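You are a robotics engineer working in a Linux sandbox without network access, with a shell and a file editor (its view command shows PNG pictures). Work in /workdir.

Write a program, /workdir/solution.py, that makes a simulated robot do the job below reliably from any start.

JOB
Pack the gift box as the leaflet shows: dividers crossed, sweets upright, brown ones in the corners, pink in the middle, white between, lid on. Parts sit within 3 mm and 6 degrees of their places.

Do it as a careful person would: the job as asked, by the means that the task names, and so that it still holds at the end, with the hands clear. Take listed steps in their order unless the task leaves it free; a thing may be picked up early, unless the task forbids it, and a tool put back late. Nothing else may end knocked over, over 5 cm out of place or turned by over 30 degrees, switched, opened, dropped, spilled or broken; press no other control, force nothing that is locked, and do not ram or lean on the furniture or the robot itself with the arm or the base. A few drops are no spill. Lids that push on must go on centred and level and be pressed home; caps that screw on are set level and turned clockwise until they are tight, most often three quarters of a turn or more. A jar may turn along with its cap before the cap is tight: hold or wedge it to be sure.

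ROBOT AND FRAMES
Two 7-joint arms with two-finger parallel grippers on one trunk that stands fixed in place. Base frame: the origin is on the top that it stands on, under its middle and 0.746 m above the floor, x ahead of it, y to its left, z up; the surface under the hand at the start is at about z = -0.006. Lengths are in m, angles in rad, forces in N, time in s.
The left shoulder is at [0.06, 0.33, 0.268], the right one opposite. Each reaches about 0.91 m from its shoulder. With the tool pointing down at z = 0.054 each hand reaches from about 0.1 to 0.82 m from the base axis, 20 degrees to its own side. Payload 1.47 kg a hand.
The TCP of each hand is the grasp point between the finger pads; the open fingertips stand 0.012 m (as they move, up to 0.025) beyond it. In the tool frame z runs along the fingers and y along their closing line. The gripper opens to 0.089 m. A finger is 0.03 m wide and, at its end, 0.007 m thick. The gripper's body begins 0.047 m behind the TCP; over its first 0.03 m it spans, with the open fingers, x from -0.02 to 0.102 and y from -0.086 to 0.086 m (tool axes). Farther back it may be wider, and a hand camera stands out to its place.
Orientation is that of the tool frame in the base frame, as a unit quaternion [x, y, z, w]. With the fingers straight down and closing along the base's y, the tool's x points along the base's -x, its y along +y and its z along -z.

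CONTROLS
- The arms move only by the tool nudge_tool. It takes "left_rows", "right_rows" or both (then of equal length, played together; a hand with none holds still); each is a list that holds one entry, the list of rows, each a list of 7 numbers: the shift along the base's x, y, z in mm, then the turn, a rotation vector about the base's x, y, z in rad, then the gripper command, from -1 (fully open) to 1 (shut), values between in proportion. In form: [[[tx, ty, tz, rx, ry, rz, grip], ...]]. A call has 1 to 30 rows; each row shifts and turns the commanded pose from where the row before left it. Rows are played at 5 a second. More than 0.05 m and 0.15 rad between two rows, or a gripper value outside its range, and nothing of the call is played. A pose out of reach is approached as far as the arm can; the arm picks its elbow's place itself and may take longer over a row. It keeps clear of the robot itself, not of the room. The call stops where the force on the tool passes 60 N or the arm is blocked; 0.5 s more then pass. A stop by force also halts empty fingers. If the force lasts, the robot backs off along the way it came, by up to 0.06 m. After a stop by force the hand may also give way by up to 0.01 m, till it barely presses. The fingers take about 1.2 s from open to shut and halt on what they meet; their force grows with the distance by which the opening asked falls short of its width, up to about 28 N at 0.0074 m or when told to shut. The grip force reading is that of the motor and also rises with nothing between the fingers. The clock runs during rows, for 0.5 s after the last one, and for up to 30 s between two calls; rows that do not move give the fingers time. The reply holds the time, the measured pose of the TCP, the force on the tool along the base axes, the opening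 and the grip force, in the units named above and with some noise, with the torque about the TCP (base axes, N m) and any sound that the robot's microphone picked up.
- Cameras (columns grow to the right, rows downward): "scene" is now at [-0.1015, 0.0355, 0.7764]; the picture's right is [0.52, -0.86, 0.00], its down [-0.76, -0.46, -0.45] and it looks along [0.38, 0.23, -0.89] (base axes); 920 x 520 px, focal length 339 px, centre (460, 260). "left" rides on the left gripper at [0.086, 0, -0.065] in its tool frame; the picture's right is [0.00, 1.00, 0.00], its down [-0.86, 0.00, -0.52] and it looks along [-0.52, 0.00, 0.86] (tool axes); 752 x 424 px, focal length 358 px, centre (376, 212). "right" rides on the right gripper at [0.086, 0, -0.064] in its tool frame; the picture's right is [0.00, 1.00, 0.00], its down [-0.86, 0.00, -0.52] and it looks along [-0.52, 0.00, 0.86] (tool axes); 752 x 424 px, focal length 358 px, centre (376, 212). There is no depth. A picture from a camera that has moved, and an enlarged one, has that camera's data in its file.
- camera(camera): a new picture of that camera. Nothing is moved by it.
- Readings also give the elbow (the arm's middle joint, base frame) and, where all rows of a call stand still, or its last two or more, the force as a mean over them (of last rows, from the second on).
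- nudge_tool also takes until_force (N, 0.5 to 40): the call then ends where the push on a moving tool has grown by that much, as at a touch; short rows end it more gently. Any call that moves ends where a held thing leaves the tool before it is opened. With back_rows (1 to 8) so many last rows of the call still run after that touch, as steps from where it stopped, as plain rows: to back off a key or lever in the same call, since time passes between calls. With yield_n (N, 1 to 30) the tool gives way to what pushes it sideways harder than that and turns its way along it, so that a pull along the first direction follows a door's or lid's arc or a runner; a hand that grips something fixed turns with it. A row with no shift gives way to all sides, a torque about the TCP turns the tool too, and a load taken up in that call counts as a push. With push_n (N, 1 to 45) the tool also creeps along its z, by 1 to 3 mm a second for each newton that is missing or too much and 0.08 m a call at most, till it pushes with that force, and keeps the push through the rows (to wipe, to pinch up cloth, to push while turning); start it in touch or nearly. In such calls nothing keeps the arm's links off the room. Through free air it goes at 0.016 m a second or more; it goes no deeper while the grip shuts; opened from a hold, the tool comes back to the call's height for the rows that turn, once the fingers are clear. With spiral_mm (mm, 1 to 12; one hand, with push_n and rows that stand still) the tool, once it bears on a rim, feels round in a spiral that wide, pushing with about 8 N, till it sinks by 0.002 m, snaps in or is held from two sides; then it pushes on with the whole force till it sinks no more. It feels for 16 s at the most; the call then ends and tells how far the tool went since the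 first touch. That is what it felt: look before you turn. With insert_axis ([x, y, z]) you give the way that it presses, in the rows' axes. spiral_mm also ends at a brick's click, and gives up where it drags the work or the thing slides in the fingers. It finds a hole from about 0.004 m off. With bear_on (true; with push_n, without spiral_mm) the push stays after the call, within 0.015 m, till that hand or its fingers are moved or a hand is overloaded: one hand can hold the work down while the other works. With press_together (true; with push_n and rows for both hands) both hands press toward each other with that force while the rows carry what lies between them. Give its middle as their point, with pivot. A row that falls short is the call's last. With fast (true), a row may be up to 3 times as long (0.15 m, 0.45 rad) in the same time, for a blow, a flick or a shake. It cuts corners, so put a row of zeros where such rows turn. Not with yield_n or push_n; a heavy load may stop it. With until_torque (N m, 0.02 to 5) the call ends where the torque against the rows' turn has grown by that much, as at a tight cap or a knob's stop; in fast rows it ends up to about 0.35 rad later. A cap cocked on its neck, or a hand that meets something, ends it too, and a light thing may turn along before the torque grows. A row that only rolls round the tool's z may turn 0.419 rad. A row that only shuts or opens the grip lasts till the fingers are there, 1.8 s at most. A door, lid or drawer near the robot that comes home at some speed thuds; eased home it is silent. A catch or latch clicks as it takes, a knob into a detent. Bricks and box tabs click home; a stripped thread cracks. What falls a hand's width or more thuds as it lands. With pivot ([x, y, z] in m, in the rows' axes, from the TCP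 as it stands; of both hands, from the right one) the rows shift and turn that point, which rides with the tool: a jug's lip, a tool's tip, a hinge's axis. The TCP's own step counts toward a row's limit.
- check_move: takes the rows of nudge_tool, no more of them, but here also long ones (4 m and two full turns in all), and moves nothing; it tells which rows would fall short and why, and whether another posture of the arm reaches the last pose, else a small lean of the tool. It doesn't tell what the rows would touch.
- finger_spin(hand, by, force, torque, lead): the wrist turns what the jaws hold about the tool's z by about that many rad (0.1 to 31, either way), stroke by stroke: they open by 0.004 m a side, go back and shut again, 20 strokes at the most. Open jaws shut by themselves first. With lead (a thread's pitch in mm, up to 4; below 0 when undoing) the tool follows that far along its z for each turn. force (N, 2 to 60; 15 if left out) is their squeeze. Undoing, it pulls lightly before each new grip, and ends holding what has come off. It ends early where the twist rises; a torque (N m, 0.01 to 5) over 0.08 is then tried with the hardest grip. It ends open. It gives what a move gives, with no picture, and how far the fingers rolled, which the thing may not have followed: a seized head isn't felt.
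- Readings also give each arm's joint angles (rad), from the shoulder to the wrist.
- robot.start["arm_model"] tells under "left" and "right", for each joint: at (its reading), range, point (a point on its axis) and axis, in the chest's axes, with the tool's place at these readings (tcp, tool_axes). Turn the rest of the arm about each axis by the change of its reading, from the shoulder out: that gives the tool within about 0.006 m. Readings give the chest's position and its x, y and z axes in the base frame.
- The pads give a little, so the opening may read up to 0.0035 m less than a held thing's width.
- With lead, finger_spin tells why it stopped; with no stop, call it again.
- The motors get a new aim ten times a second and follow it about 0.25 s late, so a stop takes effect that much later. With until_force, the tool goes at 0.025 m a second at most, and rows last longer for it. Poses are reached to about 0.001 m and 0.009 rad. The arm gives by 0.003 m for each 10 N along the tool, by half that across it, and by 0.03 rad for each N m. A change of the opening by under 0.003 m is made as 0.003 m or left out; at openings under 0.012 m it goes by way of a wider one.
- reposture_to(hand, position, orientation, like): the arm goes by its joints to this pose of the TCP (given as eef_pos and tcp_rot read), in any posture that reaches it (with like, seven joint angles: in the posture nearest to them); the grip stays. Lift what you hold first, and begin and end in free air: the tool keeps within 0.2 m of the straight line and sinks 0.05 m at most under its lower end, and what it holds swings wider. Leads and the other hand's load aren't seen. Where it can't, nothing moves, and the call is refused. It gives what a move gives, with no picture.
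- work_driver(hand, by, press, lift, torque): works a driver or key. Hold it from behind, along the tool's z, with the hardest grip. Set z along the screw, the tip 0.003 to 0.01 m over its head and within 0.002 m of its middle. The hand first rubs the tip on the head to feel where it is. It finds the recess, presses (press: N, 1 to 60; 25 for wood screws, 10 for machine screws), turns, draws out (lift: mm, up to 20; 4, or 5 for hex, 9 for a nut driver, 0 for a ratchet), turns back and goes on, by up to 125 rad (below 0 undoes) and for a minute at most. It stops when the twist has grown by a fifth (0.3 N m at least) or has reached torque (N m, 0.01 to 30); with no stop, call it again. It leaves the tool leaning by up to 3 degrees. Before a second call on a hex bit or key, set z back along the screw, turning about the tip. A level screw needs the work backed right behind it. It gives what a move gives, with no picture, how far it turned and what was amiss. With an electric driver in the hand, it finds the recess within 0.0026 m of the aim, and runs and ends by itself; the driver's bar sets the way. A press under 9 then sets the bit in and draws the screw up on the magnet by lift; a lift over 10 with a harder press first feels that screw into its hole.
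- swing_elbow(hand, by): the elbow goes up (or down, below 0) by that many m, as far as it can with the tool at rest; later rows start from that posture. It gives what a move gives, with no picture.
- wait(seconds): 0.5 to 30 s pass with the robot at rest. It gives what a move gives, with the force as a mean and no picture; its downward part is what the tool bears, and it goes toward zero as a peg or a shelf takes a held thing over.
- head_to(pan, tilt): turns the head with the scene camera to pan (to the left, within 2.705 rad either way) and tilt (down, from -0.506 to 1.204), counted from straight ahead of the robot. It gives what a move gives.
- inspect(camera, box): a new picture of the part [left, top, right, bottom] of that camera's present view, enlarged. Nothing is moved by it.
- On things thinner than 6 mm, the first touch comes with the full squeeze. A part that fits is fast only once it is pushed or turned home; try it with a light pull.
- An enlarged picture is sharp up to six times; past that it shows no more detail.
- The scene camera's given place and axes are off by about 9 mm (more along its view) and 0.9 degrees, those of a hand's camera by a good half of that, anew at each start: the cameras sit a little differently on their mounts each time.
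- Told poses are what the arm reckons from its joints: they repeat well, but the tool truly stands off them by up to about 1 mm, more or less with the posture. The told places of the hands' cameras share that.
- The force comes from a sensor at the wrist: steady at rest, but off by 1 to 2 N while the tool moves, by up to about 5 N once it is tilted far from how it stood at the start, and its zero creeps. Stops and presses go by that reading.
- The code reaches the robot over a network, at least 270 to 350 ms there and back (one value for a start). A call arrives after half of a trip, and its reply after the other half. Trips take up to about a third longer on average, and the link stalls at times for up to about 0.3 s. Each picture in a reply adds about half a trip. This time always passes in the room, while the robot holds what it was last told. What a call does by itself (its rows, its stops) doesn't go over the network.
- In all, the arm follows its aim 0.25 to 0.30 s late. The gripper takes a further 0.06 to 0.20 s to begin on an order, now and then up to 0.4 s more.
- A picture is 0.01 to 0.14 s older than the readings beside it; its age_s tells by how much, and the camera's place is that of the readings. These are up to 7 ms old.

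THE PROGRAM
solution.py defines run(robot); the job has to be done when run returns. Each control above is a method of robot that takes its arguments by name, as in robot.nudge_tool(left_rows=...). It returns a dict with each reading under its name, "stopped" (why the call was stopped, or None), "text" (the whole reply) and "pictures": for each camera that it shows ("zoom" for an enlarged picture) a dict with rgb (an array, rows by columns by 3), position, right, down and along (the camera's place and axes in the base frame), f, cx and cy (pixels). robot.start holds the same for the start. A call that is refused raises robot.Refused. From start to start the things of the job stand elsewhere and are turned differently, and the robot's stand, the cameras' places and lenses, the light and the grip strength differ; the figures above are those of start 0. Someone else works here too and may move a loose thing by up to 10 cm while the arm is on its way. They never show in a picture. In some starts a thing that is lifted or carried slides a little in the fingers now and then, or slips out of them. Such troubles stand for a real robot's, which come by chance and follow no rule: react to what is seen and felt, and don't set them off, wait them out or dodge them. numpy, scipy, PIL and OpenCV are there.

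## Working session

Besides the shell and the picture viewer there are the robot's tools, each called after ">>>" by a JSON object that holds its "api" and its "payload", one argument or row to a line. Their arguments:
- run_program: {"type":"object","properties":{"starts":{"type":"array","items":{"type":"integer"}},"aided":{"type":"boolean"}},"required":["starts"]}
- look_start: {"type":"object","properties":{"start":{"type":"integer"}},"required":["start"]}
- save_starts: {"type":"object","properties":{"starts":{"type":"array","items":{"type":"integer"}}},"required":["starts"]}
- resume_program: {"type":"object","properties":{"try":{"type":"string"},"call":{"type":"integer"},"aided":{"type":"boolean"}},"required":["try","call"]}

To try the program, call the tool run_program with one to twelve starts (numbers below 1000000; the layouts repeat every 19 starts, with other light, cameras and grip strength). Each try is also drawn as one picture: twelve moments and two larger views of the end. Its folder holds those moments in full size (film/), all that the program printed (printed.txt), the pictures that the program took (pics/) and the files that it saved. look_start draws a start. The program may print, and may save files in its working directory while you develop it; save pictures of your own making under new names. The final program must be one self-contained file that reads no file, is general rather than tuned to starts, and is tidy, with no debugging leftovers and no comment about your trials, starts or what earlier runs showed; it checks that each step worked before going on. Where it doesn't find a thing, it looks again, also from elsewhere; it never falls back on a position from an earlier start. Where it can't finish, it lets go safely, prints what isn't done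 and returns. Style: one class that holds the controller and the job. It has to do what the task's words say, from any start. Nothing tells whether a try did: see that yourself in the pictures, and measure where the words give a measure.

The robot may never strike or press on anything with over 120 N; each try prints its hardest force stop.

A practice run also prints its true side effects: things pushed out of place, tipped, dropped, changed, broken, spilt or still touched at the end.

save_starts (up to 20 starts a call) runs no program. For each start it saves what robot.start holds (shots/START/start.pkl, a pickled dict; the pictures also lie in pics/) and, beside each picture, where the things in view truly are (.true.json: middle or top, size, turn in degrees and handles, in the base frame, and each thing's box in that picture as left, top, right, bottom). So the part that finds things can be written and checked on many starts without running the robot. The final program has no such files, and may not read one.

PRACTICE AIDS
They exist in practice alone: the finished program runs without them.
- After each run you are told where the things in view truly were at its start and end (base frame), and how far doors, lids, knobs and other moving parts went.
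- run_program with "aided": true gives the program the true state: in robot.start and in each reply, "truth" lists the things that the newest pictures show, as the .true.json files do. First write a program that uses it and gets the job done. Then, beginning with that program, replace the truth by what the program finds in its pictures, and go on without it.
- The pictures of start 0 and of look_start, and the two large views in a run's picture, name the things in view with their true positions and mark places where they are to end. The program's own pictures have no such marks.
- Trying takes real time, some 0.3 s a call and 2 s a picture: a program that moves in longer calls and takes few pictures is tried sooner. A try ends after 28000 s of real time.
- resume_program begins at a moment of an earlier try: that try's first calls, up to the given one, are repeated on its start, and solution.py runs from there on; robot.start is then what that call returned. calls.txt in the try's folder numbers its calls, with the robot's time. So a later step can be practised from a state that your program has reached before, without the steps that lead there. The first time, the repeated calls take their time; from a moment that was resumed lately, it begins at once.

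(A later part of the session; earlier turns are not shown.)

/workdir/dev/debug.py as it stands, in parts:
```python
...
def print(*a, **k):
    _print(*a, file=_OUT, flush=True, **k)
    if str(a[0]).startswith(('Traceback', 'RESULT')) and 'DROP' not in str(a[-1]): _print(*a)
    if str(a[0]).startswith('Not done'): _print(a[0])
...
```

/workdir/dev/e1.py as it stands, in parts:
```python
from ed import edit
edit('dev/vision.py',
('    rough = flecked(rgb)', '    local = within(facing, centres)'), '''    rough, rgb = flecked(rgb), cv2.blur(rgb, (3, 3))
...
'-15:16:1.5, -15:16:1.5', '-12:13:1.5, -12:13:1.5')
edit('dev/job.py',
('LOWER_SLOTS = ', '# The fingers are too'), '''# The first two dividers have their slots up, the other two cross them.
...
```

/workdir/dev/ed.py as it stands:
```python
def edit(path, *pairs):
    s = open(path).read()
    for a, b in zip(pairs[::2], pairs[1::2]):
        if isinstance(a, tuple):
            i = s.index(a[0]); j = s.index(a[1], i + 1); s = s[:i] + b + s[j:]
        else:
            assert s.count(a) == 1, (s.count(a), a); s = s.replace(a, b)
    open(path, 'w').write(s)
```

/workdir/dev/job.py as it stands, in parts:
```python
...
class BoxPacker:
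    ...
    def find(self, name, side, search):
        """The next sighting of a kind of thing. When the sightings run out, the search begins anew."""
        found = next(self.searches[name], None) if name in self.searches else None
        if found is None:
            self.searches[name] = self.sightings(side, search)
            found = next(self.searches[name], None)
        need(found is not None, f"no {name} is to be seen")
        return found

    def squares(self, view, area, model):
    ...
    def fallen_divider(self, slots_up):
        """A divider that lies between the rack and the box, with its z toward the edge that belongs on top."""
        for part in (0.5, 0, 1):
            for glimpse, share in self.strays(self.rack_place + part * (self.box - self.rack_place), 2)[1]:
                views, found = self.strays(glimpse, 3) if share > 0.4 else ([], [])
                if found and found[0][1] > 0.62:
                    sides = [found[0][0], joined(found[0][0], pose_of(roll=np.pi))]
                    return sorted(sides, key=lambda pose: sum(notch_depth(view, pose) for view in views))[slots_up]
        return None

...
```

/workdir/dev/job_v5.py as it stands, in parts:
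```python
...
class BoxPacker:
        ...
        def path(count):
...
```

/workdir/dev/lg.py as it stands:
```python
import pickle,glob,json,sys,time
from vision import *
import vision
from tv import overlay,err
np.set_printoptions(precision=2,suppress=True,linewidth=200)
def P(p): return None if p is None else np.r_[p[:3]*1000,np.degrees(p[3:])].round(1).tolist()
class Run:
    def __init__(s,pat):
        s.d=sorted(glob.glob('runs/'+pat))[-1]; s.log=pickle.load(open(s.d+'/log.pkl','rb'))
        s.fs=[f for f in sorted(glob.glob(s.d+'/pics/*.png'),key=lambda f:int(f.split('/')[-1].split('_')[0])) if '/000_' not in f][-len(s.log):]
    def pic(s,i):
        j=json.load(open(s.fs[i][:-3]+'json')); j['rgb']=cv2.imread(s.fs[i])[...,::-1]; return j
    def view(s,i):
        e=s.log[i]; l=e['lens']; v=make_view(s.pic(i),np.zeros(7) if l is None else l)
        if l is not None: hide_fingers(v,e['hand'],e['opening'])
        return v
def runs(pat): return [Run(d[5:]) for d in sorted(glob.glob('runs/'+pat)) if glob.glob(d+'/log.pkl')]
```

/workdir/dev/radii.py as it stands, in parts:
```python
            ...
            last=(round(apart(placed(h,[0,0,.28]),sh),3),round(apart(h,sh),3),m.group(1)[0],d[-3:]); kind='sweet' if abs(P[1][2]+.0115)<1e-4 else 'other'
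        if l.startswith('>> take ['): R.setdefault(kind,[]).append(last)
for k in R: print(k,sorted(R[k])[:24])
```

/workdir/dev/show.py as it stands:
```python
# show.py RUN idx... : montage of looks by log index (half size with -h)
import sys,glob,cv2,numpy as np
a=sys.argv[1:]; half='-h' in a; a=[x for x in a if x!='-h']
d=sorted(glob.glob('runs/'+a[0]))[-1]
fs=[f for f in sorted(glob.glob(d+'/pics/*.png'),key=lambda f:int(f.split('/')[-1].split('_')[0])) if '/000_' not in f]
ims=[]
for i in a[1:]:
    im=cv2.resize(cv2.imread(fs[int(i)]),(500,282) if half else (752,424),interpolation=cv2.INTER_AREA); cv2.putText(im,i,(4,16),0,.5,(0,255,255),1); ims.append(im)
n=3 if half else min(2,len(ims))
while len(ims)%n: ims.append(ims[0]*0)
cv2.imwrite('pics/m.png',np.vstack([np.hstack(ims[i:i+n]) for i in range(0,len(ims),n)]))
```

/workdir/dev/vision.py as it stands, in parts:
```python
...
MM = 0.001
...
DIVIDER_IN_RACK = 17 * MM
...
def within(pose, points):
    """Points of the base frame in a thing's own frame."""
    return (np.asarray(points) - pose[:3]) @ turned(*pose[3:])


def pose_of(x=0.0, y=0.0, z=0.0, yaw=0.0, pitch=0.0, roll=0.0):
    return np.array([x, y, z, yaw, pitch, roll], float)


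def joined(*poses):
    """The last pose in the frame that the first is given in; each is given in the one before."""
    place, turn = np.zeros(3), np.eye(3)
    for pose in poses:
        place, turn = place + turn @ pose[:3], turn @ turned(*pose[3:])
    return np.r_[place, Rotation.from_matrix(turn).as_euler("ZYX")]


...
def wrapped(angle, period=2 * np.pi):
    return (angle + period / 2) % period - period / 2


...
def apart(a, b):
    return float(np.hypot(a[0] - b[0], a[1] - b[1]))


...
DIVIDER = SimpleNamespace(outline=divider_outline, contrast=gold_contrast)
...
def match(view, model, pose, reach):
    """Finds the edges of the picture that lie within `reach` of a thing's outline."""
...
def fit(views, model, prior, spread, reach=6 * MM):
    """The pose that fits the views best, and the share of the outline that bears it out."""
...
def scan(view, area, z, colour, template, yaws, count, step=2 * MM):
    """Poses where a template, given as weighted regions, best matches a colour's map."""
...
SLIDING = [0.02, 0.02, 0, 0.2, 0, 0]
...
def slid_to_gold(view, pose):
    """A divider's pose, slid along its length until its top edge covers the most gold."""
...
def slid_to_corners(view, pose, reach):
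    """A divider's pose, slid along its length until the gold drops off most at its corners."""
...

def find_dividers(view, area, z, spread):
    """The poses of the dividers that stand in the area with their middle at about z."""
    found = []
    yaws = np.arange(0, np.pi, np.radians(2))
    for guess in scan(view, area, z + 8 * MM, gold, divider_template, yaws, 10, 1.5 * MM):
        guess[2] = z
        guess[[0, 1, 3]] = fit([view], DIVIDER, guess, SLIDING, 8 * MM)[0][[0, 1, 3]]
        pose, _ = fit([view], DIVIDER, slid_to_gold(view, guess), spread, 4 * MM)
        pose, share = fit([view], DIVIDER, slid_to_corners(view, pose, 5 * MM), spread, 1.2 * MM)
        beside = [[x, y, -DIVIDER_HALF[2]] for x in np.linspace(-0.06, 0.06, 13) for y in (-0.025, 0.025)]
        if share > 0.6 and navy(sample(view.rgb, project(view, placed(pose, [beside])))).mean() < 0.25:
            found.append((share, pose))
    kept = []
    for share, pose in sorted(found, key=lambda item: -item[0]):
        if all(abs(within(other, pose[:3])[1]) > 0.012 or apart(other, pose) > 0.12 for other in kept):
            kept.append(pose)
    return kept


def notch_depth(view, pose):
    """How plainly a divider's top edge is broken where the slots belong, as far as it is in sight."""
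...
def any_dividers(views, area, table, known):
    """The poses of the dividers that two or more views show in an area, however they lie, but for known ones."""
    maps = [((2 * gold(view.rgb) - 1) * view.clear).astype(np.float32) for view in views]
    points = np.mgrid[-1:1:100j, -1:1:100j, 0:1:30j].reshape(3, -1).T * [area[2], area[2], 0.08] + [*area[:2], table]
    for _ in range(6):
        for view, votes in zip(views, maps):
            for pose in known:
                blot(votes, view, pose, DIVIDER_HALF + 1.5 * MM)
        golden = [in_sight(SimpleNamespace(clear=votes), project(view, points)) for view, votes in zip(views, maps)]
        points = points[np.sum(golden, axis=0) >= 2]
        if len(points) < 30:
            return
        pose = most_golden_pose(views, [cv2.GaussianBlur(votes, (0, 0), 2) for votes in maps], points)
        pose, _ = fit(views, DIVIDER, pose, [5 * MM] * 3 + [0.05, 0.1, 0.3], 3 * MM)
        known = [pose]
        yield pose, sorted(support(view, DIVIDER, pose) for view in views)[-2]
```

```bash
cd /workdir && for s in 51 20; do echo == $s; grep -v '^   look\|settle\|TRUTH\|^>> \(strays\|recover\|fallen\|pack\|take\)' runs/092_start$s/debug.txt | cut -c1-170 | grep -B6 -A0 'closed on nothing'; done
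```

```text
== 51
  strays [([308.6, 105.4, 9.9, -79.9, 10.4, 87.2], 0.78)]
  strays [([308.3, 105.4, 10.5, 100.0, -10.2, 91.2], 0.92)]
>> pick_up_divider [] call 62 t 143.8
  plan left [308.3, 105.4, 10.5, -80.0, 10.2, -0.0] [-15.0, 0.0, -9.0, 0.0, 0.0, 0.0] [24.0, 0.0, 15.0, 270.0, 0.0, 0.0]
   touch call 70 [0.6, -0.4, 11.4] [-0.5, -0.6, 0.6] [0.02, 0.02, 0.03]
    jaw 20.0 -> 20.0/0.2
RESULT trouble pack_divider [0] call 72 the fingers closed on nothing
--
    jaw 20.0 -> 20.0/0.1
  strays [([280.1, 46.5, 13.9, -80.1, 6.1, -0.6], 0.9), ([312.5, 174.5, 17.6, -74.3, 5.6, -0.4], 0.88), ([274.3, 166.8, 17.4, 97.7, -5.6, 0.4], 0.83)]
  strays [([273.7, 165.3, 19.6, 97.8, -5.7, 0.0], 0.82), ([278.5, 52.0, 16.6, 99.9, -5.9, 0.7], 0.77), ([312.6, 170.3, 19.2, -74.2, 5.8, 0.4], 0.76)]
>> pick_up_divider [] call 163 t 361.4
  plan left [273.7, 165.3, 19.6, 97.8, -5.7, 0.0] [-15.0, 0.0, -9.0, 0.0, 0.0, 0.0] [-24.0, 0.0, 15.0, 90.0, 0.0, 0.0]
    jaw 20.0 -> 20.5/0.1
RESULT trouble pack_divider [1] call 168 the fingers closed on nothing
    jaw 20.0 -> 20.5/0.1
  strays [([312.7, 174.4, 17.8, -74.2, 5.7, -0.4], 0.86), ([274.4, 166.7, 17.7, -82.3, 5.6, -0.6], 0.83), ([279.2, 53.0, 14.3, 99.9, -6.0, 0.1], 0.74)]
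  strays [([311.6, 173.7, 19.8, -74.1, 5.8, 0.7], 0.87), ([274.1, 161.6, 19.5, -82.2, 5.9, -0.1], 0.69), ([279.3, 46.4, 16.3, 99.9, -5.8, 0.8], 0.68), ([234.2, 369.0, 16.
>> pick_up_divider [] call 185 t 403.7
  plan left [311.6, 173.7, 19.8, 105.9, -5.8, 0.0] [-15.0, 0.0, -9.0, 0.0, 0.0, 0.0] [-24.0, 0.0, 15.0, 90.0, 0.0, 0.0]
    jaw 20.0 -> 20.0/0.0
RESULT trouble pack_divider [1] call 192 the fingers closed on nothing
    jaw 20.1 -> 20.0/0.1
  strays [([280.1, 46.5, 14.9, 100.0, -6.3, 0.0], 0.91), ([312.4, 174.4, 18.4, 105.6, -5.5, 0.2], 0.9), ([274.4, 166.4, 18.2, 97.8, -5.8, 0.2], 0.89)]
  strays [([273.7, 165.6, 19.6, -82.1, 5.7, 0.0], 0.85), ([278.9, 50.0, 16.5, -80.1, 6.0, -0.6], 0.75), ([312.9, 169.6, 19.1, 105.8, -5.7, -0.5], 0.74)]
>> pick_up_divider [] call 209 t 449.4
  plan left [273.7, 165.6, 19.6, -82.1, 5.7, 0.0] [-15.0, 0.0, -9.0, 0.0, 0.0, 0.0] [-24.0, 0.0, 15.0, 270.0, 0.0, 0.0]
    jaw 20.0 -> 20.0/0.1
RESULT trouble pack_divider [1] call 214 the fingers closed on nothing
    jaw 20.0 -> 20.0/0.0
  strays [([274.2, 166.6, 17.8, 97.7, -5.6, 0.4], 0.86), ([312.5, 174.6, 17.6, 105.6, -5.4, 0.3], 0.84), ([279.1, 52.4, 14.7, 100.0, -5.9, 0.1], 0.81)]
  strays [([311.2, 174.5, 19.4, -74.2, 6.0, 0.2], 0.88), ([273.2, 165.8, 19.5, 97.7, -5.8, -0.1], 0.85), ([277.7, 54.3, 16.8, -80.0, 6.0, -0.7], 0.68)]
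>> pick_up_divider [] call 231 t 496.1
  plan left [311.2, 174.5, 19.4, -74.2, 6.0, 0.0] [-15.0, 0.0, -9.0, 0.0, 0.0, 0.0] [-24.0, 0.0, 15.0, 270.0, 0.0, 0.0]
    jaw 20.0 -> 19.6/0.1
RESULT trouble pack_divider [1] call 237 the fingers closed on nothing
== 20
  strays [([316.8, 182.6, 10.3, -124.9, 10.0, 82.0], 0.87)]
  strays [([317.0, 182.5, 9.9, 55.0, -9.9, 98.1], 0.91)]
>> pick_up_divider [] call 190 t 392.8
  plan left [317.0, 182.5, 9.9, 55.0, -9.9, 0.0] [-15.0, 0.0, -9.0, 0.0, 0.0, 0.0] [0.0, 24.0, 15.0, 0.0, 0.0, 0.0]
   touch call 195 [-0.1, -0.3, 10.0] [0.0, -0.5, 0.2] [0.05, -0.01, 0.0]
    jaw 20.0 -> 20.4/0.0
RESULT trouble pack_divider [3] call 197 the fingers closed on nothing
--
  strays [([317.5, 181.7, 9.5, 55.2, -9.8, 97.6], 0.87)]
  strays [([317.7, 181.6, 9.6, -124.9, 9.7, 82.0], 0.94)]
>> pick_up_divider [] call 214 t 437.1
  plan left [317.7, 181.6, 9.6, -124.9, 9.7, 0.0] [-15.0, 0.0, -9.0, 0.0, 0.0, 0.0] [0.0, 24.0, 15.0, 0.0, 0.0, 0.0]
   touch call 219 [0.7, -0.4, 9.6] [0.1, -0.6, 0.2] [0.09, 0.01, 0.01]
    jaw 20.0 -> 20.0/0.2
RESULT trouble pack_divider [3] call 221 the fingers closed on nothing
--
  strays [([322.3, 177.1, 8.9, 51.2, -9.5, 98.4], 0.85)]
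  strays [([322.4, 177.0, 9.7, 51.1, -9.4, 98.7], 0.89)]
>> pick_up_divider [] call 238 t 481.1
  plan left [322.4, 177.0, 9.7, 51.1, -9.4, 0.0] [0.0, 0.0, -9.0, 0.0, 0.0, 0.0] [0.0, 24.0, 15.0, 0.0, 0.0, 0.0]
   touch call 246 [-0.3, -0.0, 9.7] [-0.1, -0.2, 0.0] [0.04, -0.01, 0.0]
    jaw 20.0 -> 19.6/0.3
RESULT trouble pack_divider [3] call 248 the fingers closed on nothing
```

```bash
cd /workdir && grep -B22 'keep still' runs/092_start39/debug.txt | grep 'look\|plan' | cut -c1-100; grep -B22 'keep still' runs/092_start47/debug.txt | grep 'look\|plan' | cut -c1-100
```

```text
   look 33 call 191 right see_box
   look 34 call 201 scene sightings
  plan left [290.2, 255.9, 13.0, 86.9, 0.0, 0.0] [0.0, 0.0, -7.0, 0.0, 0.0, 0.0] [0.0, 24.0, 15.0, 0
   look 35 call 204 left approach
  plan left [279.8, 243.9, 13.0, 86.4, 0.0, 0.0] [0.0, 0.0, -7.0, 0.0, 0.0, 0.0] [0.0, 24.0, 15.0, 0
   look 36 call 207 left approach
  plan left [278.4, 219.4, 13.0, 86.3, 0.0, 0.0] [0.0, 0.0, -7.0, 0.0, 0.0, 0.0] [0.0, 24.0, 15.0, 0
   look 37 call 210 left approach
  plan left [280.0, 243.9, 13.0, 86.3, 0.0, 0.0] [0.0, 0.0, -7.0, 0.0, 0.0, 0.0] [0.0, 24.0, 15.0, 0
   look 38 call 213 left approach
  plan left [279.2, 234.1, 13.0, 86.3, 0.0, 0.0] [0.0, 0.0, -7.0, 0.0, 0.0, 0.0] [0.0, 24.0, 15.0, 0
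   look 39 call 216 left approach
   look 18 call 97 left look_at
   look 19 call 100 left look_at
   look 20 call 103 left look_at
   look 21 call 106 left look_at
   look 22 call 109 left look_at
   look 23 call 113 scene sightings
  plan left [294.6, 178.5, 10.4, 80.3, 0.0, 0.0] [0.0, 0.0, -7.0, 0.0, 0.0, 0.0] [-24.0, 0.0, 15.0, 
   look 24 call 116 left approach
  plan left [296.2, 168.0, 10.4, 82.4, 0.0, 0.0] [0.0, 0.0, -7.0, 0.0, 0.0, 0.0] [-24.0, 0.0, 15.0, 
   look 25 call 119 left approach
  plan left [296.9, 173.8, 10.4, 82.3, 0.0, 0.0] [0.0, 0.0, -7.0, 0.0, 0.0, 0.0] [-24.0, 0.0, 15.0, 
   look 26 call 122 left approach
  plan left [295.7, 167.9, 10.4, 82.4, 0.0, 0.0] [0.0, 0.0, -7.0, 0.0, 0.0, 0.0] [-24.0, 0.0, 15.0, 
   look 27 call 125 left approach
  plan left [296.8, 174.2, 10.4, 82.3, 0.0, 0.0] [0.0, 0.0, -7.0, 0.0, 0.0, 0.0] [-24.0, 0.0, 15.0, 
   look 28 call 128 left approach
```

```bash
cd /workdir && python dev/show.py 092_start39 35 36 37 38
```

```text
(no output)
```

View /workdir/pics/m.png

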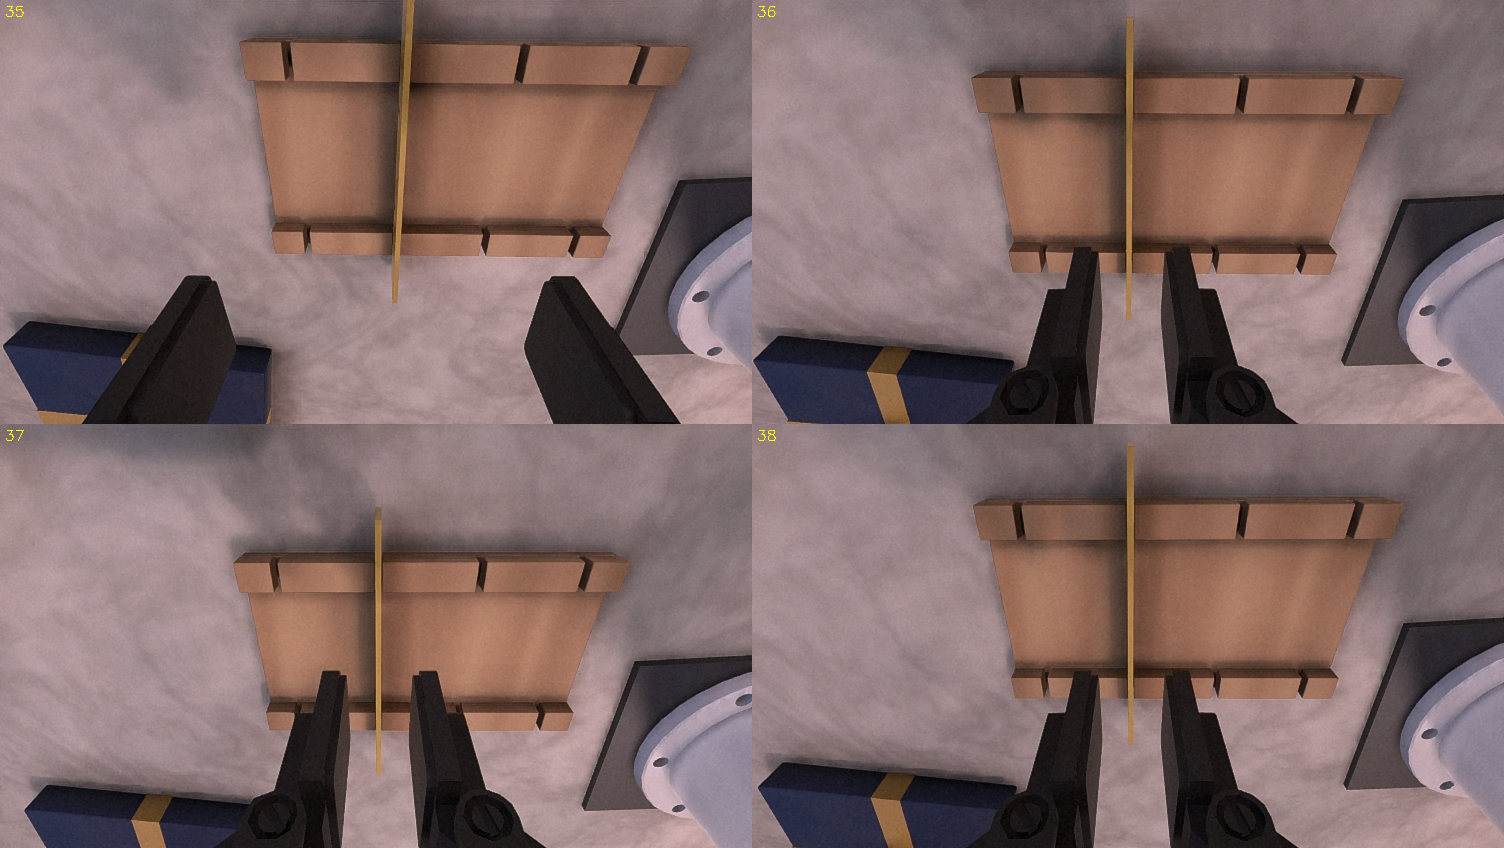

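```bash
cd /workdir && cat > dev/t39.py <<'EOF'
from lg import *
r=Run('092_start39')
for i in (35,36,37,38,39):
    v=r.view(i); e=r.log[i]; z=e['table']+DIVIDER_IN_RACK; area=(*e['hand'][:2],.14)
    print(i)
    for guess in scan(v, area, z + 8 * MM, gold, divider_template, np.arange(0, np.pi, np.radians(2)), 10, 1.5 * MM):
        guess[2]=z; g0=guess.copy()
        guess[[0, 1, 3]] = fit([v], DIVIDER, guess, SLIDING, 8 * MM)[0][[0, 1, 3]]
        g2=slid_to_gold(v,guess)
        pose, _ = fit([v], DIVIDER, g2, SLIDING, 4 * MM)
        p2, share = fit([v], DIVIDER, slid_to_corners(v, pose, 5 * MM), SLIDING, 1.2 * MM)
        print('  ',*[P(p)[:2]+P(p)[3:4] for p in (g0,guess,g2,pose,p2)],round(share,2))
EOF
python dev/t39.py
```

```text
35
   [279.9, 244.0, 86.0] [279.7, 243.9, 86.4] [279.7, 243.9, 86.4] [279.7, 243.9, 86.4] [279.8, 243.9, 86.4] 0.91
   [278.4, 217.0, 86.0] [278.0, 216.7, 86.5] [279.7, 243.6, 86.5] [279.7, 243.9, 86.4] [279.8, 243.9, 86.4] 0.91
   [281.4, 271.0, 86.0] [280.9, 266.7, 86.8] [279.6, 243.2, 86.8] [279.7, 243.9, 86.4] [279.8, 243.9, 86.4] 0.91
   [282.9, 298.0, 88.0] [282.3, 298.1, 86.3] [278.7, 241.7, 86.3] [279.7, 243.9, 86.4] [279.8, 243.9, 86.4] 0.91
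   [276.9, 190.0, 86.0] [276.7, 196.1, 86.4] [279.7, 244.0, 86.4] [279.7, 243.9, 86.4] [279.8, 243.9, 86.4] 0.91
   [284.4, 325.0, 90.0] [283.7, 317.8, 86.4] [279.0, 242.4, 86.4] [279.7, 243.9, 86.4] [279.8, 243.9, 86.4] 0.91
   [273.9, 163.0, 84.0] [274.7, 162.7, 86.5] [279.6, 242.6, 86.5] [279.7, 243.9, 86.4] [279.8, 243.9, 86.4] 0.91
36
   [280.0, 244.2, 86.0] [279.9, 243.5, 86.3] [279.9, 243.5, 86.3] [279.9, 243.5, 86.3] [279.9, 243.5, 86.3] 0.88
   [278.5, 217.2, 86.0] [278.1, 214.8, 86.3] [280.0, 243.7, 86.3] [279.9, 243.5, 86.3] [279.9, 243.5, 86.3] 0.88
   [281.5, 271.2, 86.0] [281.6, 269.5, 86.4] [280.0, 243.5, 86.4] [279.9, 243.5, 86.3] [279.9, 243.5, 86.3] 0.88
   [277.0, 190.2, 86.0] [276.5, 190.2, 86.3] [280.0, 244.1, 86.3] [279.9, 243.5, 86.3] [279.9, 243.5, 86.3] 0.88
   [283.0, 298.2, 88.0] [283.2, 294.3, 86.4] [280.0, 243.4, 86.4] [279.9, 243.5, 86.3] [279.9, 243.5, 86.3] 0.88
   [274.0, 160.2, 86.0] [274.6, 160.9, 86.3] [279.8, 240.7, 86.3] [279.9, 243.5, 86.3] [279.9, 243.5, 86.3] 0.88
   [284.5, 325.2, 88.0] [285.0, 325.5, 86.8] [280.5, 245.6, 86.8] [279.9, 243.5, 86.3] [279.9, 243.5, 86.3] 0.88
37
   [280.4, 246.5, 86.0] [280.0, 243.9, 86.3] [279.9, 242.4, 86.3] [280.0, 243.9, 86.3] [280.0, 243.9, 86.3] 1.0
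   [278.9, 219.5, 86.0] [277.7, 208.5, 86.3] [279.9, 242.4, 86.3] [280.0, 243.9, 86.3] [280.0, 243.9, 86.3] 1.0
   [281.9, 273.5, 86.0] [281.7, 271.5, 86.3] [279.8, 242.6, 86.3] [280.0, 243.9, 86.3] [280.0, 243.9, 86.3] 1.0
   [283.4, 300.5, 86.0] [283.7, 301.5, 86.4] [279.9, 242.6, 86.4] [280.0, 243.9, 86.3] [280.0, 243.9, 86.3] 1.0
   [277.4, 192.5, 88.0] [276.9, 196.2, 86.3] [279.9, 242.6, 86.3] [280.0, 243.9, 86.3] [280.0, 243.9, 86.3] 1.0
   [274.4, 162.5, 86.0] [274.6, 160.4, 86.3] [279.7, 240.2, 86.3] [279.7, 239.5, 86.3] [280.0, 243.9, 86.3] 1.0
   [284.9, 327.5, 88.0] [285.3, 332.4, 87.0] [281.0, 252.5, 87.0] [280.4, 251.1, 86.3] [280.3, 249.0, 86.4] 0.93
38
   [280.7, 249.2, 86.0] [279.8, 243.7, 86.3] [279.8, 243.7, 86.3] [279.8, 243.7, 86.3] [279.8, 243.7, 86.3] 0.93
   [277.7, 214.7, 86.0] [277.3, 204.8, 86.2] [279.9, 243.8, 86.2] [279.8, 243.7, 86.3] [279.8, 243.7, 86.3] 0.93
   [282.2, 276.2, 86.0] [282.1, 278.3, 86.4] [279.9, 243.9, 86.4] [279.8, 243.7, 86.3] [279.8, 243.7, 86.3] 0.93
   [276.2, 187.7, 86.0] [276.3, 189.7, 86.2] [279.8, 243.5, 86.2] [279.8, 243.7, 86.3] [279.8, 243.7, 86.3] 0.93
   [283.7, 303.2, 86.0] [283.4, 299.6, 86.5] [280.0, 243.7, 86.5] [279.8, 243.7, 86.3] [279.8, 243.7, 86.3] 0.93
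   [274.7, 160.7, 86.0] [274.4, 160.4, 86.3] [279.6, 240.2, 86.3] [279.8, 243.7, 86.3] [279.8, 243.7, 86.3] 0.93
   [283.7, 331.7, 90.0] [285.1, 329.6, 86.9] [280.7, 249.7, 86.9] [280.2, 248.9, 86.3] [279.8, 243.7, 86.3] 0.93
39
   [279.5, 239.7, 86.0] [279.9, 243.6, 86.3] [279.9, 243.6, 86.3] [279.9, 243.6, 86.3] [279.9, 243.6, 86.3] 0.99
   [278.0, 212.7, 86.0] [277.5, 206.4, 86.3] [279.9, 243.3, 86.3] [279.9, 243.6, 86.3] [279.9, 243.6, 86.3] 0.99
   [281.0, 266.7, 86.0] [281.2, 263.4, 86.3] [279.9, 243.5, 86.3] [279.9, 243.6, 86.3] [279.9, 243.6, 86.3] 0.99
   [284.0, 296.7, 86.0] [283.3, 295.6, 86.2] [279.9, 243.7, 86.2] [279.9, 243.6, 86.3] [279.9, 243.6, 86.3] 0.99
   [276.5, 185.7, 86.0] [275.7, 178.8, 86.3] [279.9, 243.7, 86.3] [279.9, 243.6, 86.3] [279.9, 243.6, 86.3] 0.99
   [285.5, 323.7, 86.0] [285.2, 327.4, 86.6] [280.5, 247.6, 86.6] [280.1, 246.3, 86.3] [279.9, 243.6, 86.3] 0.99
   [273.5, 158.7, 84.0] [274.6, 162.7, 86.2] [279.9, 242.6, 86.2] [279.9, 243.6, 86.3] [279.9, 243.6, 86.3] 0.99
```

```bash
cd /workdir && cat dev/mdiv.py; nproc; python dev/show.py 092_start47 24 25 26 27
```

```text
import os; os.environ['OMP_NUM_THREADS']=os.environ['OPENBLAS_NUM_THREADS']='1'
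from lg import *
import re,inspect
from multiprocessing import Pool
cv2.setNumThreads(0)
src=inspect.getsource(find_dividers)
for a,b in zip(sys.argv[1::2],sys.argv[2::2]):
    assert a in src,a; src=src.replace(a,b)
exec(src,vars(vision))
def one(d):
    r=Run(d[5:]); out=[]; num=None
    for l in open(d+'/debug.txt'):
        m=re.match(r'>> (pack_\w+|put_lid) \[(\d)?',l)
        if m: num=m.group(2)
        m=re.match(r'  plan \w+ (\[.*?\])',l)
        if m: plan=np.array(eval(m.group(1)))/1000
        m=re.match(r'   look (\d+) .* approach$',l)
        if m and num:
            i=int(m.group(1)); v=r.view(i); F=vision.find_dividers(v,(*plan[:2],.14),plan[2],SLIDING); F=[f for f in F if apart(f,r.log[i]['box'])>.075]
            N=sorted(round(notch_depth(v,f),2) for f in F); n=int(num)
            out.append((d[-3:],i,n,N,[round(support(v,DIVIDER,f),2) for f in F],min([apart(f,plan) for f in F],default=1)))
    return out
if __name__=='__main__':
    D=sum((sorted(glob.glob('runs/'+p)) for p in ('070_*','082_*','084_*')),[]); O=sum(Pool(2).map(one,D),[])
    print(len(O),'incomplete',sum(len(o[3])!=4-o[2] for o in O))
    for o in O:
        if o[5]>.035: print('none near',o[:3],np.array(o[3]),np.array(o[4]))
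    C=[o for o in O if len(o[3])==4-o[2]]
    print('down',np.sort(sum((o[3][:2] for o in C),[]))[-8:],'up',np.sort(sum((o[3][2:] for o in C),[]))[:8],'share',np.percentile(sum((o[4] for o in O),[]),[1,5,10,25,50]))
    print([(o[:3],np.array(o[3]).tolist()) for o in C if max(o[3][:2])>.11 or min(o[3][2:],default=1)<.2])
2
```

View /workdir/pics/m.png

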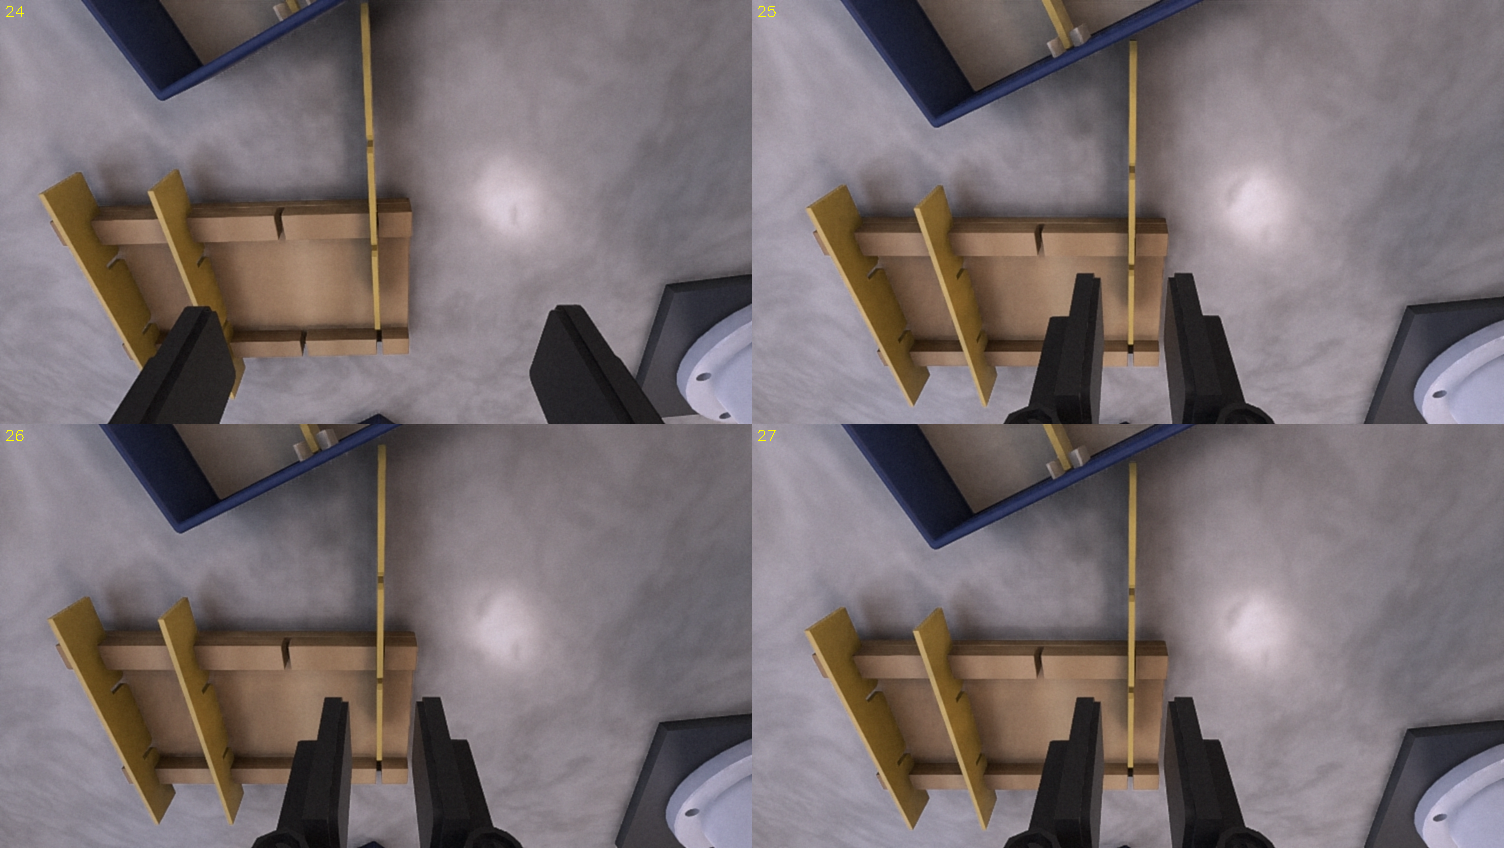

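```bash
cd /workdir && cat > dev/mdiv2.py <<'EOF'
import os; os.environ['OMP_NUM_THREADS']=os.environ['OPENBLAS_NUM_THREADS']='1'
from lg import *
import re,inspect
from multiprocessing import Pool
cv2.setNumThreads(0)
src=inspect.getsource(find_dividers).split('    kept = []')[0].replace('def find_dividers','def cands')+'    return found\n'
exec(src,vars(vision))
def one(d):
    r=Run(d[5:]); out=[]; num=None; cur=[]
    for l in open(d+'/debug.txt'):
        m=re.match(r'>> (pack_\w+|put_lid) \[(\d)?',l)
        if m: num=m.group(2); cur=[]
        m=re.match(r'  plan \w+ (\[.*?\])',l)
        if m: plan=np.array(eval(m.group(1)))/1000
        m=re.match(r'   look (\d+) .* approach$',l)
        if m and num:
            i=int(m.group(1)); v=r.view(i); cur.append((d[5:],i,plan,vision.cands(v,(*plan[:2],.14),plan[2],SLIDING)))
        if l.startswith('>> take [') and num: out+=[c+(plan,) for c in cur]; cur=[]
    return out
if __name__=='__main__':
    D=sum((sorted(glob.glob('runs/'+p)) for p in ('082_*','089_*','092_*')),[]); O=sum(Pool(2).map(one,D),[])
    pickle.dump(O,open('/tmp/cands.pkl','wb'))
EOF
time python dev/mdiv2.py; cat > /tmp/c.py <<'EOF'
import sys; sys.path.insert(0,'dev')
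from lg import *
O=pickle.load(open('/tmp/cands.pkl','rb'))
for name,key in (('share',lambda it,F:it[0]),('cons',lambda it,F:it[0]*.01+sum(s for s,o in F if apart(o,it[1])<1.5*MM))):
    E=[]
    for d,i,plan,F,fin in O:
        f=np.r_[fin[:3],np.radians(fin[3:]*1000)]
        G=[it for it in F if abs(within(f,it[1][:3])[1])<.012]
        if not G: continue
        b=max(G,key=lambda it:key(it,F)); E.append((apart(b[1],f)*1000,d,i))
    print(name,len(E),[(round(e,1),d,i) for e,d,i in E if e>3])
EOF
python /tmp/c.py
```

```text
share 311 [(6.3, '089_start339', 31), (6.0, '092_start32', 47), (20.0, '092_start39', 21), (5.9, '092_start47', 38), (4.9, '092_start51', 72)]
cons 311 [(6.0, '092_start32', 47), (5.9, '092_start47', 38), (4.9, '092_start51', 72)]
real	2m10.629s
user	3m59.331s
sys	0m1.824s
```

```bash
cd /workdir && cat > /tmp/e.py <<'EOF'
import sys; sys.path.insert(0,'dev')
from ed import edit
edit('dev/vision.py',
'''            found.append((share, pose))
    kept = []
    for share, pose in sorted(found, key=lambda item: -item[0]):
''', '''            found.append((share, pose))

    def backing(item):
        return sum(share for share, other in found if apart(other, item[1]) < 1.5 * MM), item[0]

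    kept = []
    for _, pose in sorted(found, key=backing, reverse=True):
''',
'''        known = [pose]
        yield pose,''', '''        if any(np.linalg.norm((pose - other)[:3]) < 1 * MM for other in known):
            return
        known = known + [pose]
        yield pose,''')
edit('dev/job.py',
'''                if found and found[0][1] > 0.62:
                    sides = [found[0][0], joined(found[0][0], pose_of(roll=np.pi))]
                    return sorted(sides, key=lambda pose: sum(notch_depth(view, pose) for view in views))[slots_up]
''', '''                for sides in [(pose, joined(pose, pose_of(roll=np.pi))) for pose, share in found if share > 0.62]:
                    pose = sorted(sides, key=lambda side: sum(notch_depth(view, side) for view in views))[slots_up]
                    if abs(wrapped(pose[5])) < 3.0:
                        return pose
''')
EOF
python /tmp/e.py;  grep -v '^   look\|settle\|TRUTH\|measure_box\|^>> \(strays\|recover\|fallen\|pack\|take \)' runs/092_start33/debug.txt | cut -c1-170 | awk '/touch call/{n++; if(n>3) next} !/touch call/{n=0} {print}' | sed -n 5,90p
```

```text
>> take_from_rack [True] call 28 t 71.7
  plan left [223.8, 182.4, 10.4, 102.7, 0.0, 0.0] [0.0, 0.0, -7.0, 0.0, 0.0, 0.0] [24.0, 0.0, 15.0, 90.0, 0.0, 0.0]
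  plan right [164.5, 158.9, 10.4, -77.2, 0.0, 0.0] [0.0, 0.0, -7.0, 0.0, 0.0, 0.0] [24.0, 0.0, 15.0, 270.0, 0.0, 0.0]
    jaw 0.0 -> 2.6/24.5
    fit pack_divider DIV [0.3, -0.3, 6.2, -0.3, -0.2, 0.0] d [0.1, -0.3, 0.0, -0.3, 0.0, 0.0] 0.68
>> line_up [] call 50 t 137.4
RESULT trouble pack_divider [0] call 53 DROP 0.30
    jaw 20.0 -> 19.8/0.1
  strays [([226.0, 138.0, 19.4, 104.9, -5.3, 105.1], 0.53)]
   check ['right_rows'] right hand would fall short: row 1, 2, 3, 4, 5, 6 (row 1: the arm would meet the other arm; short by 0.013 m and 0.367 rad; anothe
  strays [([226.3, 139.9, 18.1, 103.4, -1.6, -75.4], 0.38)]
   check ['right_rows'] right hand would fall short: row 2, 3, 4, 5 (row 2: the arm would meet the other arm; short by 0.012 m and 0.192 rad; no clear pos
   check ['right_rows'] right hand would fall short: row 2, 3, 4 (row 2: the arm would meet the other arm; short by 0.024 m and 0.297 rad; no clear postur
   check ['right_rows'] right hand would fall short: row 1, 2, 3 (row 1: the arm would meet the other arm; short by 0.037 m and 0.052 rad; no clear postur
   check ['right_rows'] right hand would fall short: row 3, 4, 5, 6, 7, 8 (row 3: the arm would meet the other arm; short by 0.013 m and 0.506 rad; no cle
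   check ['right_rows'] right hand would fall short: row 14, 15, 16 (row 14: the arm would meet the other arm; short by 0.058 m and 0.07 rad; no clear pos
   check ['right_rows'] right hand would fall short: row 13, 14, 15, 16 (row 13: the arm would meet the other arm; short by 0.013 m and 0.017 rad; no clea
   check ['right_rows'] right hand would fall short: row 13, 14, 15 (row 13: the arm would meet the other arm; short by 0.027 m and 0.017 rad; no clear po
  strays [([221.1, 136.2, 20.1, -72.5, 5.6, -87.6], 0.32)]
  strays [([506.0, -36.1, 61.8, 7.1, 48.8, 33.1], 0.44)]
  strays []
>> take_from_rack [True] call 109 t 253.1
  plan left [251.5, 151.1, 10.4, 102.7, 0.0, 0.0] [0.0, 0.0, -7.0, 0.0, 0.0, 0.0] [24.0, 0.0, 15.0, 90.0, 0.0, 0.0]
  plan left [207.7, 168.9, 10.4, 102.8, 0.0, 0.0] [0.0, 0.0, -7.0, 0.0, 0.0, 0.0] [24.0, 0.0, 15.0, 90.0, 0.0, 0.0]
   touch call 122 [0.1, 0.1, 4.3] [0.2, 0.4, 0.8] [-0.03, 0.01, 0.0]
RESULT trouble pack_divider [0] call 122 the fingers met something
  strays [([228.3, 136.4, 9.8, 102.9, 0.3, 90.1], 0.69), ([295.2, 220.7, -0.3, 83.4, 35.8, -36.3], 0.31)]
  strays [([228.4, 135.9, 9.9, -77.0, -0.6, 93.6], 0.68)]
>> pick_up_divider [] call 139 t 317.1
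  plan left [228.4, 135.9, 9.9, 103.0, 0.6, 0.0] [-15.0, 0.0, -9.0, 0.0, 0.0, 0.0] [24.0, 0.0, 15.0, 90.0, 0.0, 0.0]
   touch call 143 [0.5, -0.6, 6.9] [-0.1, 0.2, 0.5] [0.0, 0.02, 0.0]
    jaw 20.0 -> 22.1/6.9
>> hand_over [] call 147 t 338.4
    jaw 0.0 -> 0.0/21.3
RESULT trouble pack_divider [0] call 151 the other hand closed on nothing
    jaw 30.0 -> 29.4/0.1
  strays [([230.5, 145.6, 10.5, -76.6, -0.1, 99.2], 0.7), ([256.6, 176.8, 13.8, 103.4, 0.0, -6.2], 0.47), ([230.9, 135.7, 17.5, 105.6, -6.5, 93.0], 0.45)]
  strays [([235.8, 138.2, 3.1, 103.3, -0.7, 41.8], 0.53), ([228.7, 147.7, 15.9, 104.9, -4.3, 97.9], 0.31)]
  strays [([230.5, 140.3, 16.0, 105.3, -6.2, -92.8], 0.41)]
  strays [([231.2, 138.1, 6.7, 105.2, 4.0, 87.4], 0.35), ([229.8, 144.4, 15.2, 105.0, -4.6, 98.1], 0.33)]
   check ['right_rows'] right hand would fall short: row 1, 2, 3, 4, 5, 6 (row 1: the arm would meet the other arm; short by 0.003 m and 0.087 rad; anothe
  strays [([212.3, 170.0, 10.6, -76.8, 0.4, 6.5], 0.55), ([231.8, 137.4, 7.1, 104.2, 2.2, -92.3], 0.49)]
   check ['right_rows'] right hand would fall short: row 2, 3, 4, 5, 6 (row 2: the arm would meet the other arm; short by 0.017 m and 0.471 rad; another p
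  strays [([229.6, 143.8, 16.2, 104.9, -3.8, 100.0], 0.31)]
  strays [([231.3, 137.9, 6.4, 105.2, 4.1, -92.4], 0.36), ([230.1, 142.9, 15.7, 104.8, -4.3, 98.0], 0.35)]
  strays []
>> take_from_rack [True] call 221 t 490.2
  plan left [210.2, 169.1, 10.4, 103.4, 0.0, 0.0] [0.0, 0.0, -7.0, 0.0, 0.0, 0.0] [24.0, 0.0, 15.0, 90.0, 0.0, 0.0]
  plan left [210.9, 168.9, 10.4, 103.3, 0.0, 0.0] [0.0, 0.0, -7.0, 0.0, 0.0, 0.0] [24.0, 0.0, 15.0, 90.0, 0.0, 0.0]
   touch call 236 [0.2, 0.0, 4.3] [0.1, 0.5, 0.7] [-0.03, -0.01, 0.0]
RESULT trouble pack_divider [0] call 236 the fingers met something
  strays [([232.7, 137.3, 9.7, 103.0, 0.5, 95.1], 0.69)]
  strays [([232.8, 136.9, 10.0, 103.1, 0.2, -91.6], 0.95)]
>> pick_up_divider [] call 252 t 560.7
  plan left [232.8, 136.9, 10.0, 103.1, 0.2, 0.0] [-15.0, 0.0, -9.0, 0.0, 0.0, 0.0] [24.0, 0.0, 15.0, 90.0, 0.0, 0.0]
   touch call 257 [-0.2, -0.8, 6.8] [-0.3, 0.2, 0.4] [-0.02, 0.0, 0.0]
    jaw 20.0 -> 24.3/10.9
>> hand_over [] call 261 t 583.8
    jaw 0.0 -> 2.6/23.8
   SOUND call 266 heard: thud
    jaw 34.0 -> 33.9/0.1
    fit pack_divider DIV [50.5, 0.1, 0.0, -0.1, 0.0, 0.0] d [0.2, 0.1, 0.0, -0.1, 0.0, 0.0] 0.21
>> line_up [] call 268 t 604.9
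>> lower_in ['right'] call 277 t 624.6
   touch call 278 [0.1, 0.7, 26.4] [0.0, -1.0, 0.8] [0.15, 0.0, 0.0]
   touch call 281 [-0.3, -0.4, 25.8] [0.0, -0.9, 0.8] [0.14, 0.01, 0.0]
   touch call 287 [-0.7, -0.1, 26.1] [-0.1, -0.9, 0.6] [0.13, -0.03, 0.0]
RESULT trouble pack_divider [0] call 367 it does not go into its guides
>> lower_in ['right'] call 370 t 767.8
   touch call 371 [0.0, 0.2, 12.1] [0.2, -0.5, 1.0] [0.09, 0.0, 0.0]
   touch call 374 [0.5, 0.5, 12.0] [0.5, -0.8, 0.7] [0.13, 0.05, 0.0]
   touch call 377 [-0.2, 0.0, 12.2] [0.2, -0.4, 0.8] [0.08, 0.0, -0.01]
    jaw 20.0 -> 19.8/0.1
  strays [([375.9, -46.7, 21.2, -38.8, -16.6, -77.6], 0.84), ([211.8, 166.6, 21.0, -76.8, -0.5, -0.3], 0.64), ([259.2, 176.8, 14.2, 103.1, 0.0, -6.4], 0.52)]
  strays [([375.5, -46.1, 20.9, 141.2, 16.5, 77.7], 0.96), ([520.7, -27.5, 41.9, 0.2, 41.1, -79.4], 0.31)]
>> pick_up_divider [] call 475 t 934.6
  plan right [375.5, -46.1, 20.9, -38.8, -16.5, 0.0] [-15.0, 0.0, -9.0, 0.0, 0.0, 0.0] [24.0, 0.0, 15.0, 270.0, 0.0, 0.0]
    jaw 20.0 -> 22.1/17.2
>> hand_over [] call 485 t 960.5
    jaw 0.0 -> 3.2/25.1
    jaw 34.0 -> 33.6/0.1
    fit pack_divider DIV [48.3, 0.1, 0.0, 0.2, 0.0, 0.0] d [0.1, 0.1, 0.0, 0.2, 0.0, 0.0] 0.25
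>> line_up [] call 492 t 983.3
>> lower_in ['left'] call 506 t 1012.9
   touch call 507 [0.6, -0.7, 5.6] [0.1, 0.1, 0.1] [-0.04, 0.03, -0.02]
    jaw 14.0 -> 14.1/0.0
```

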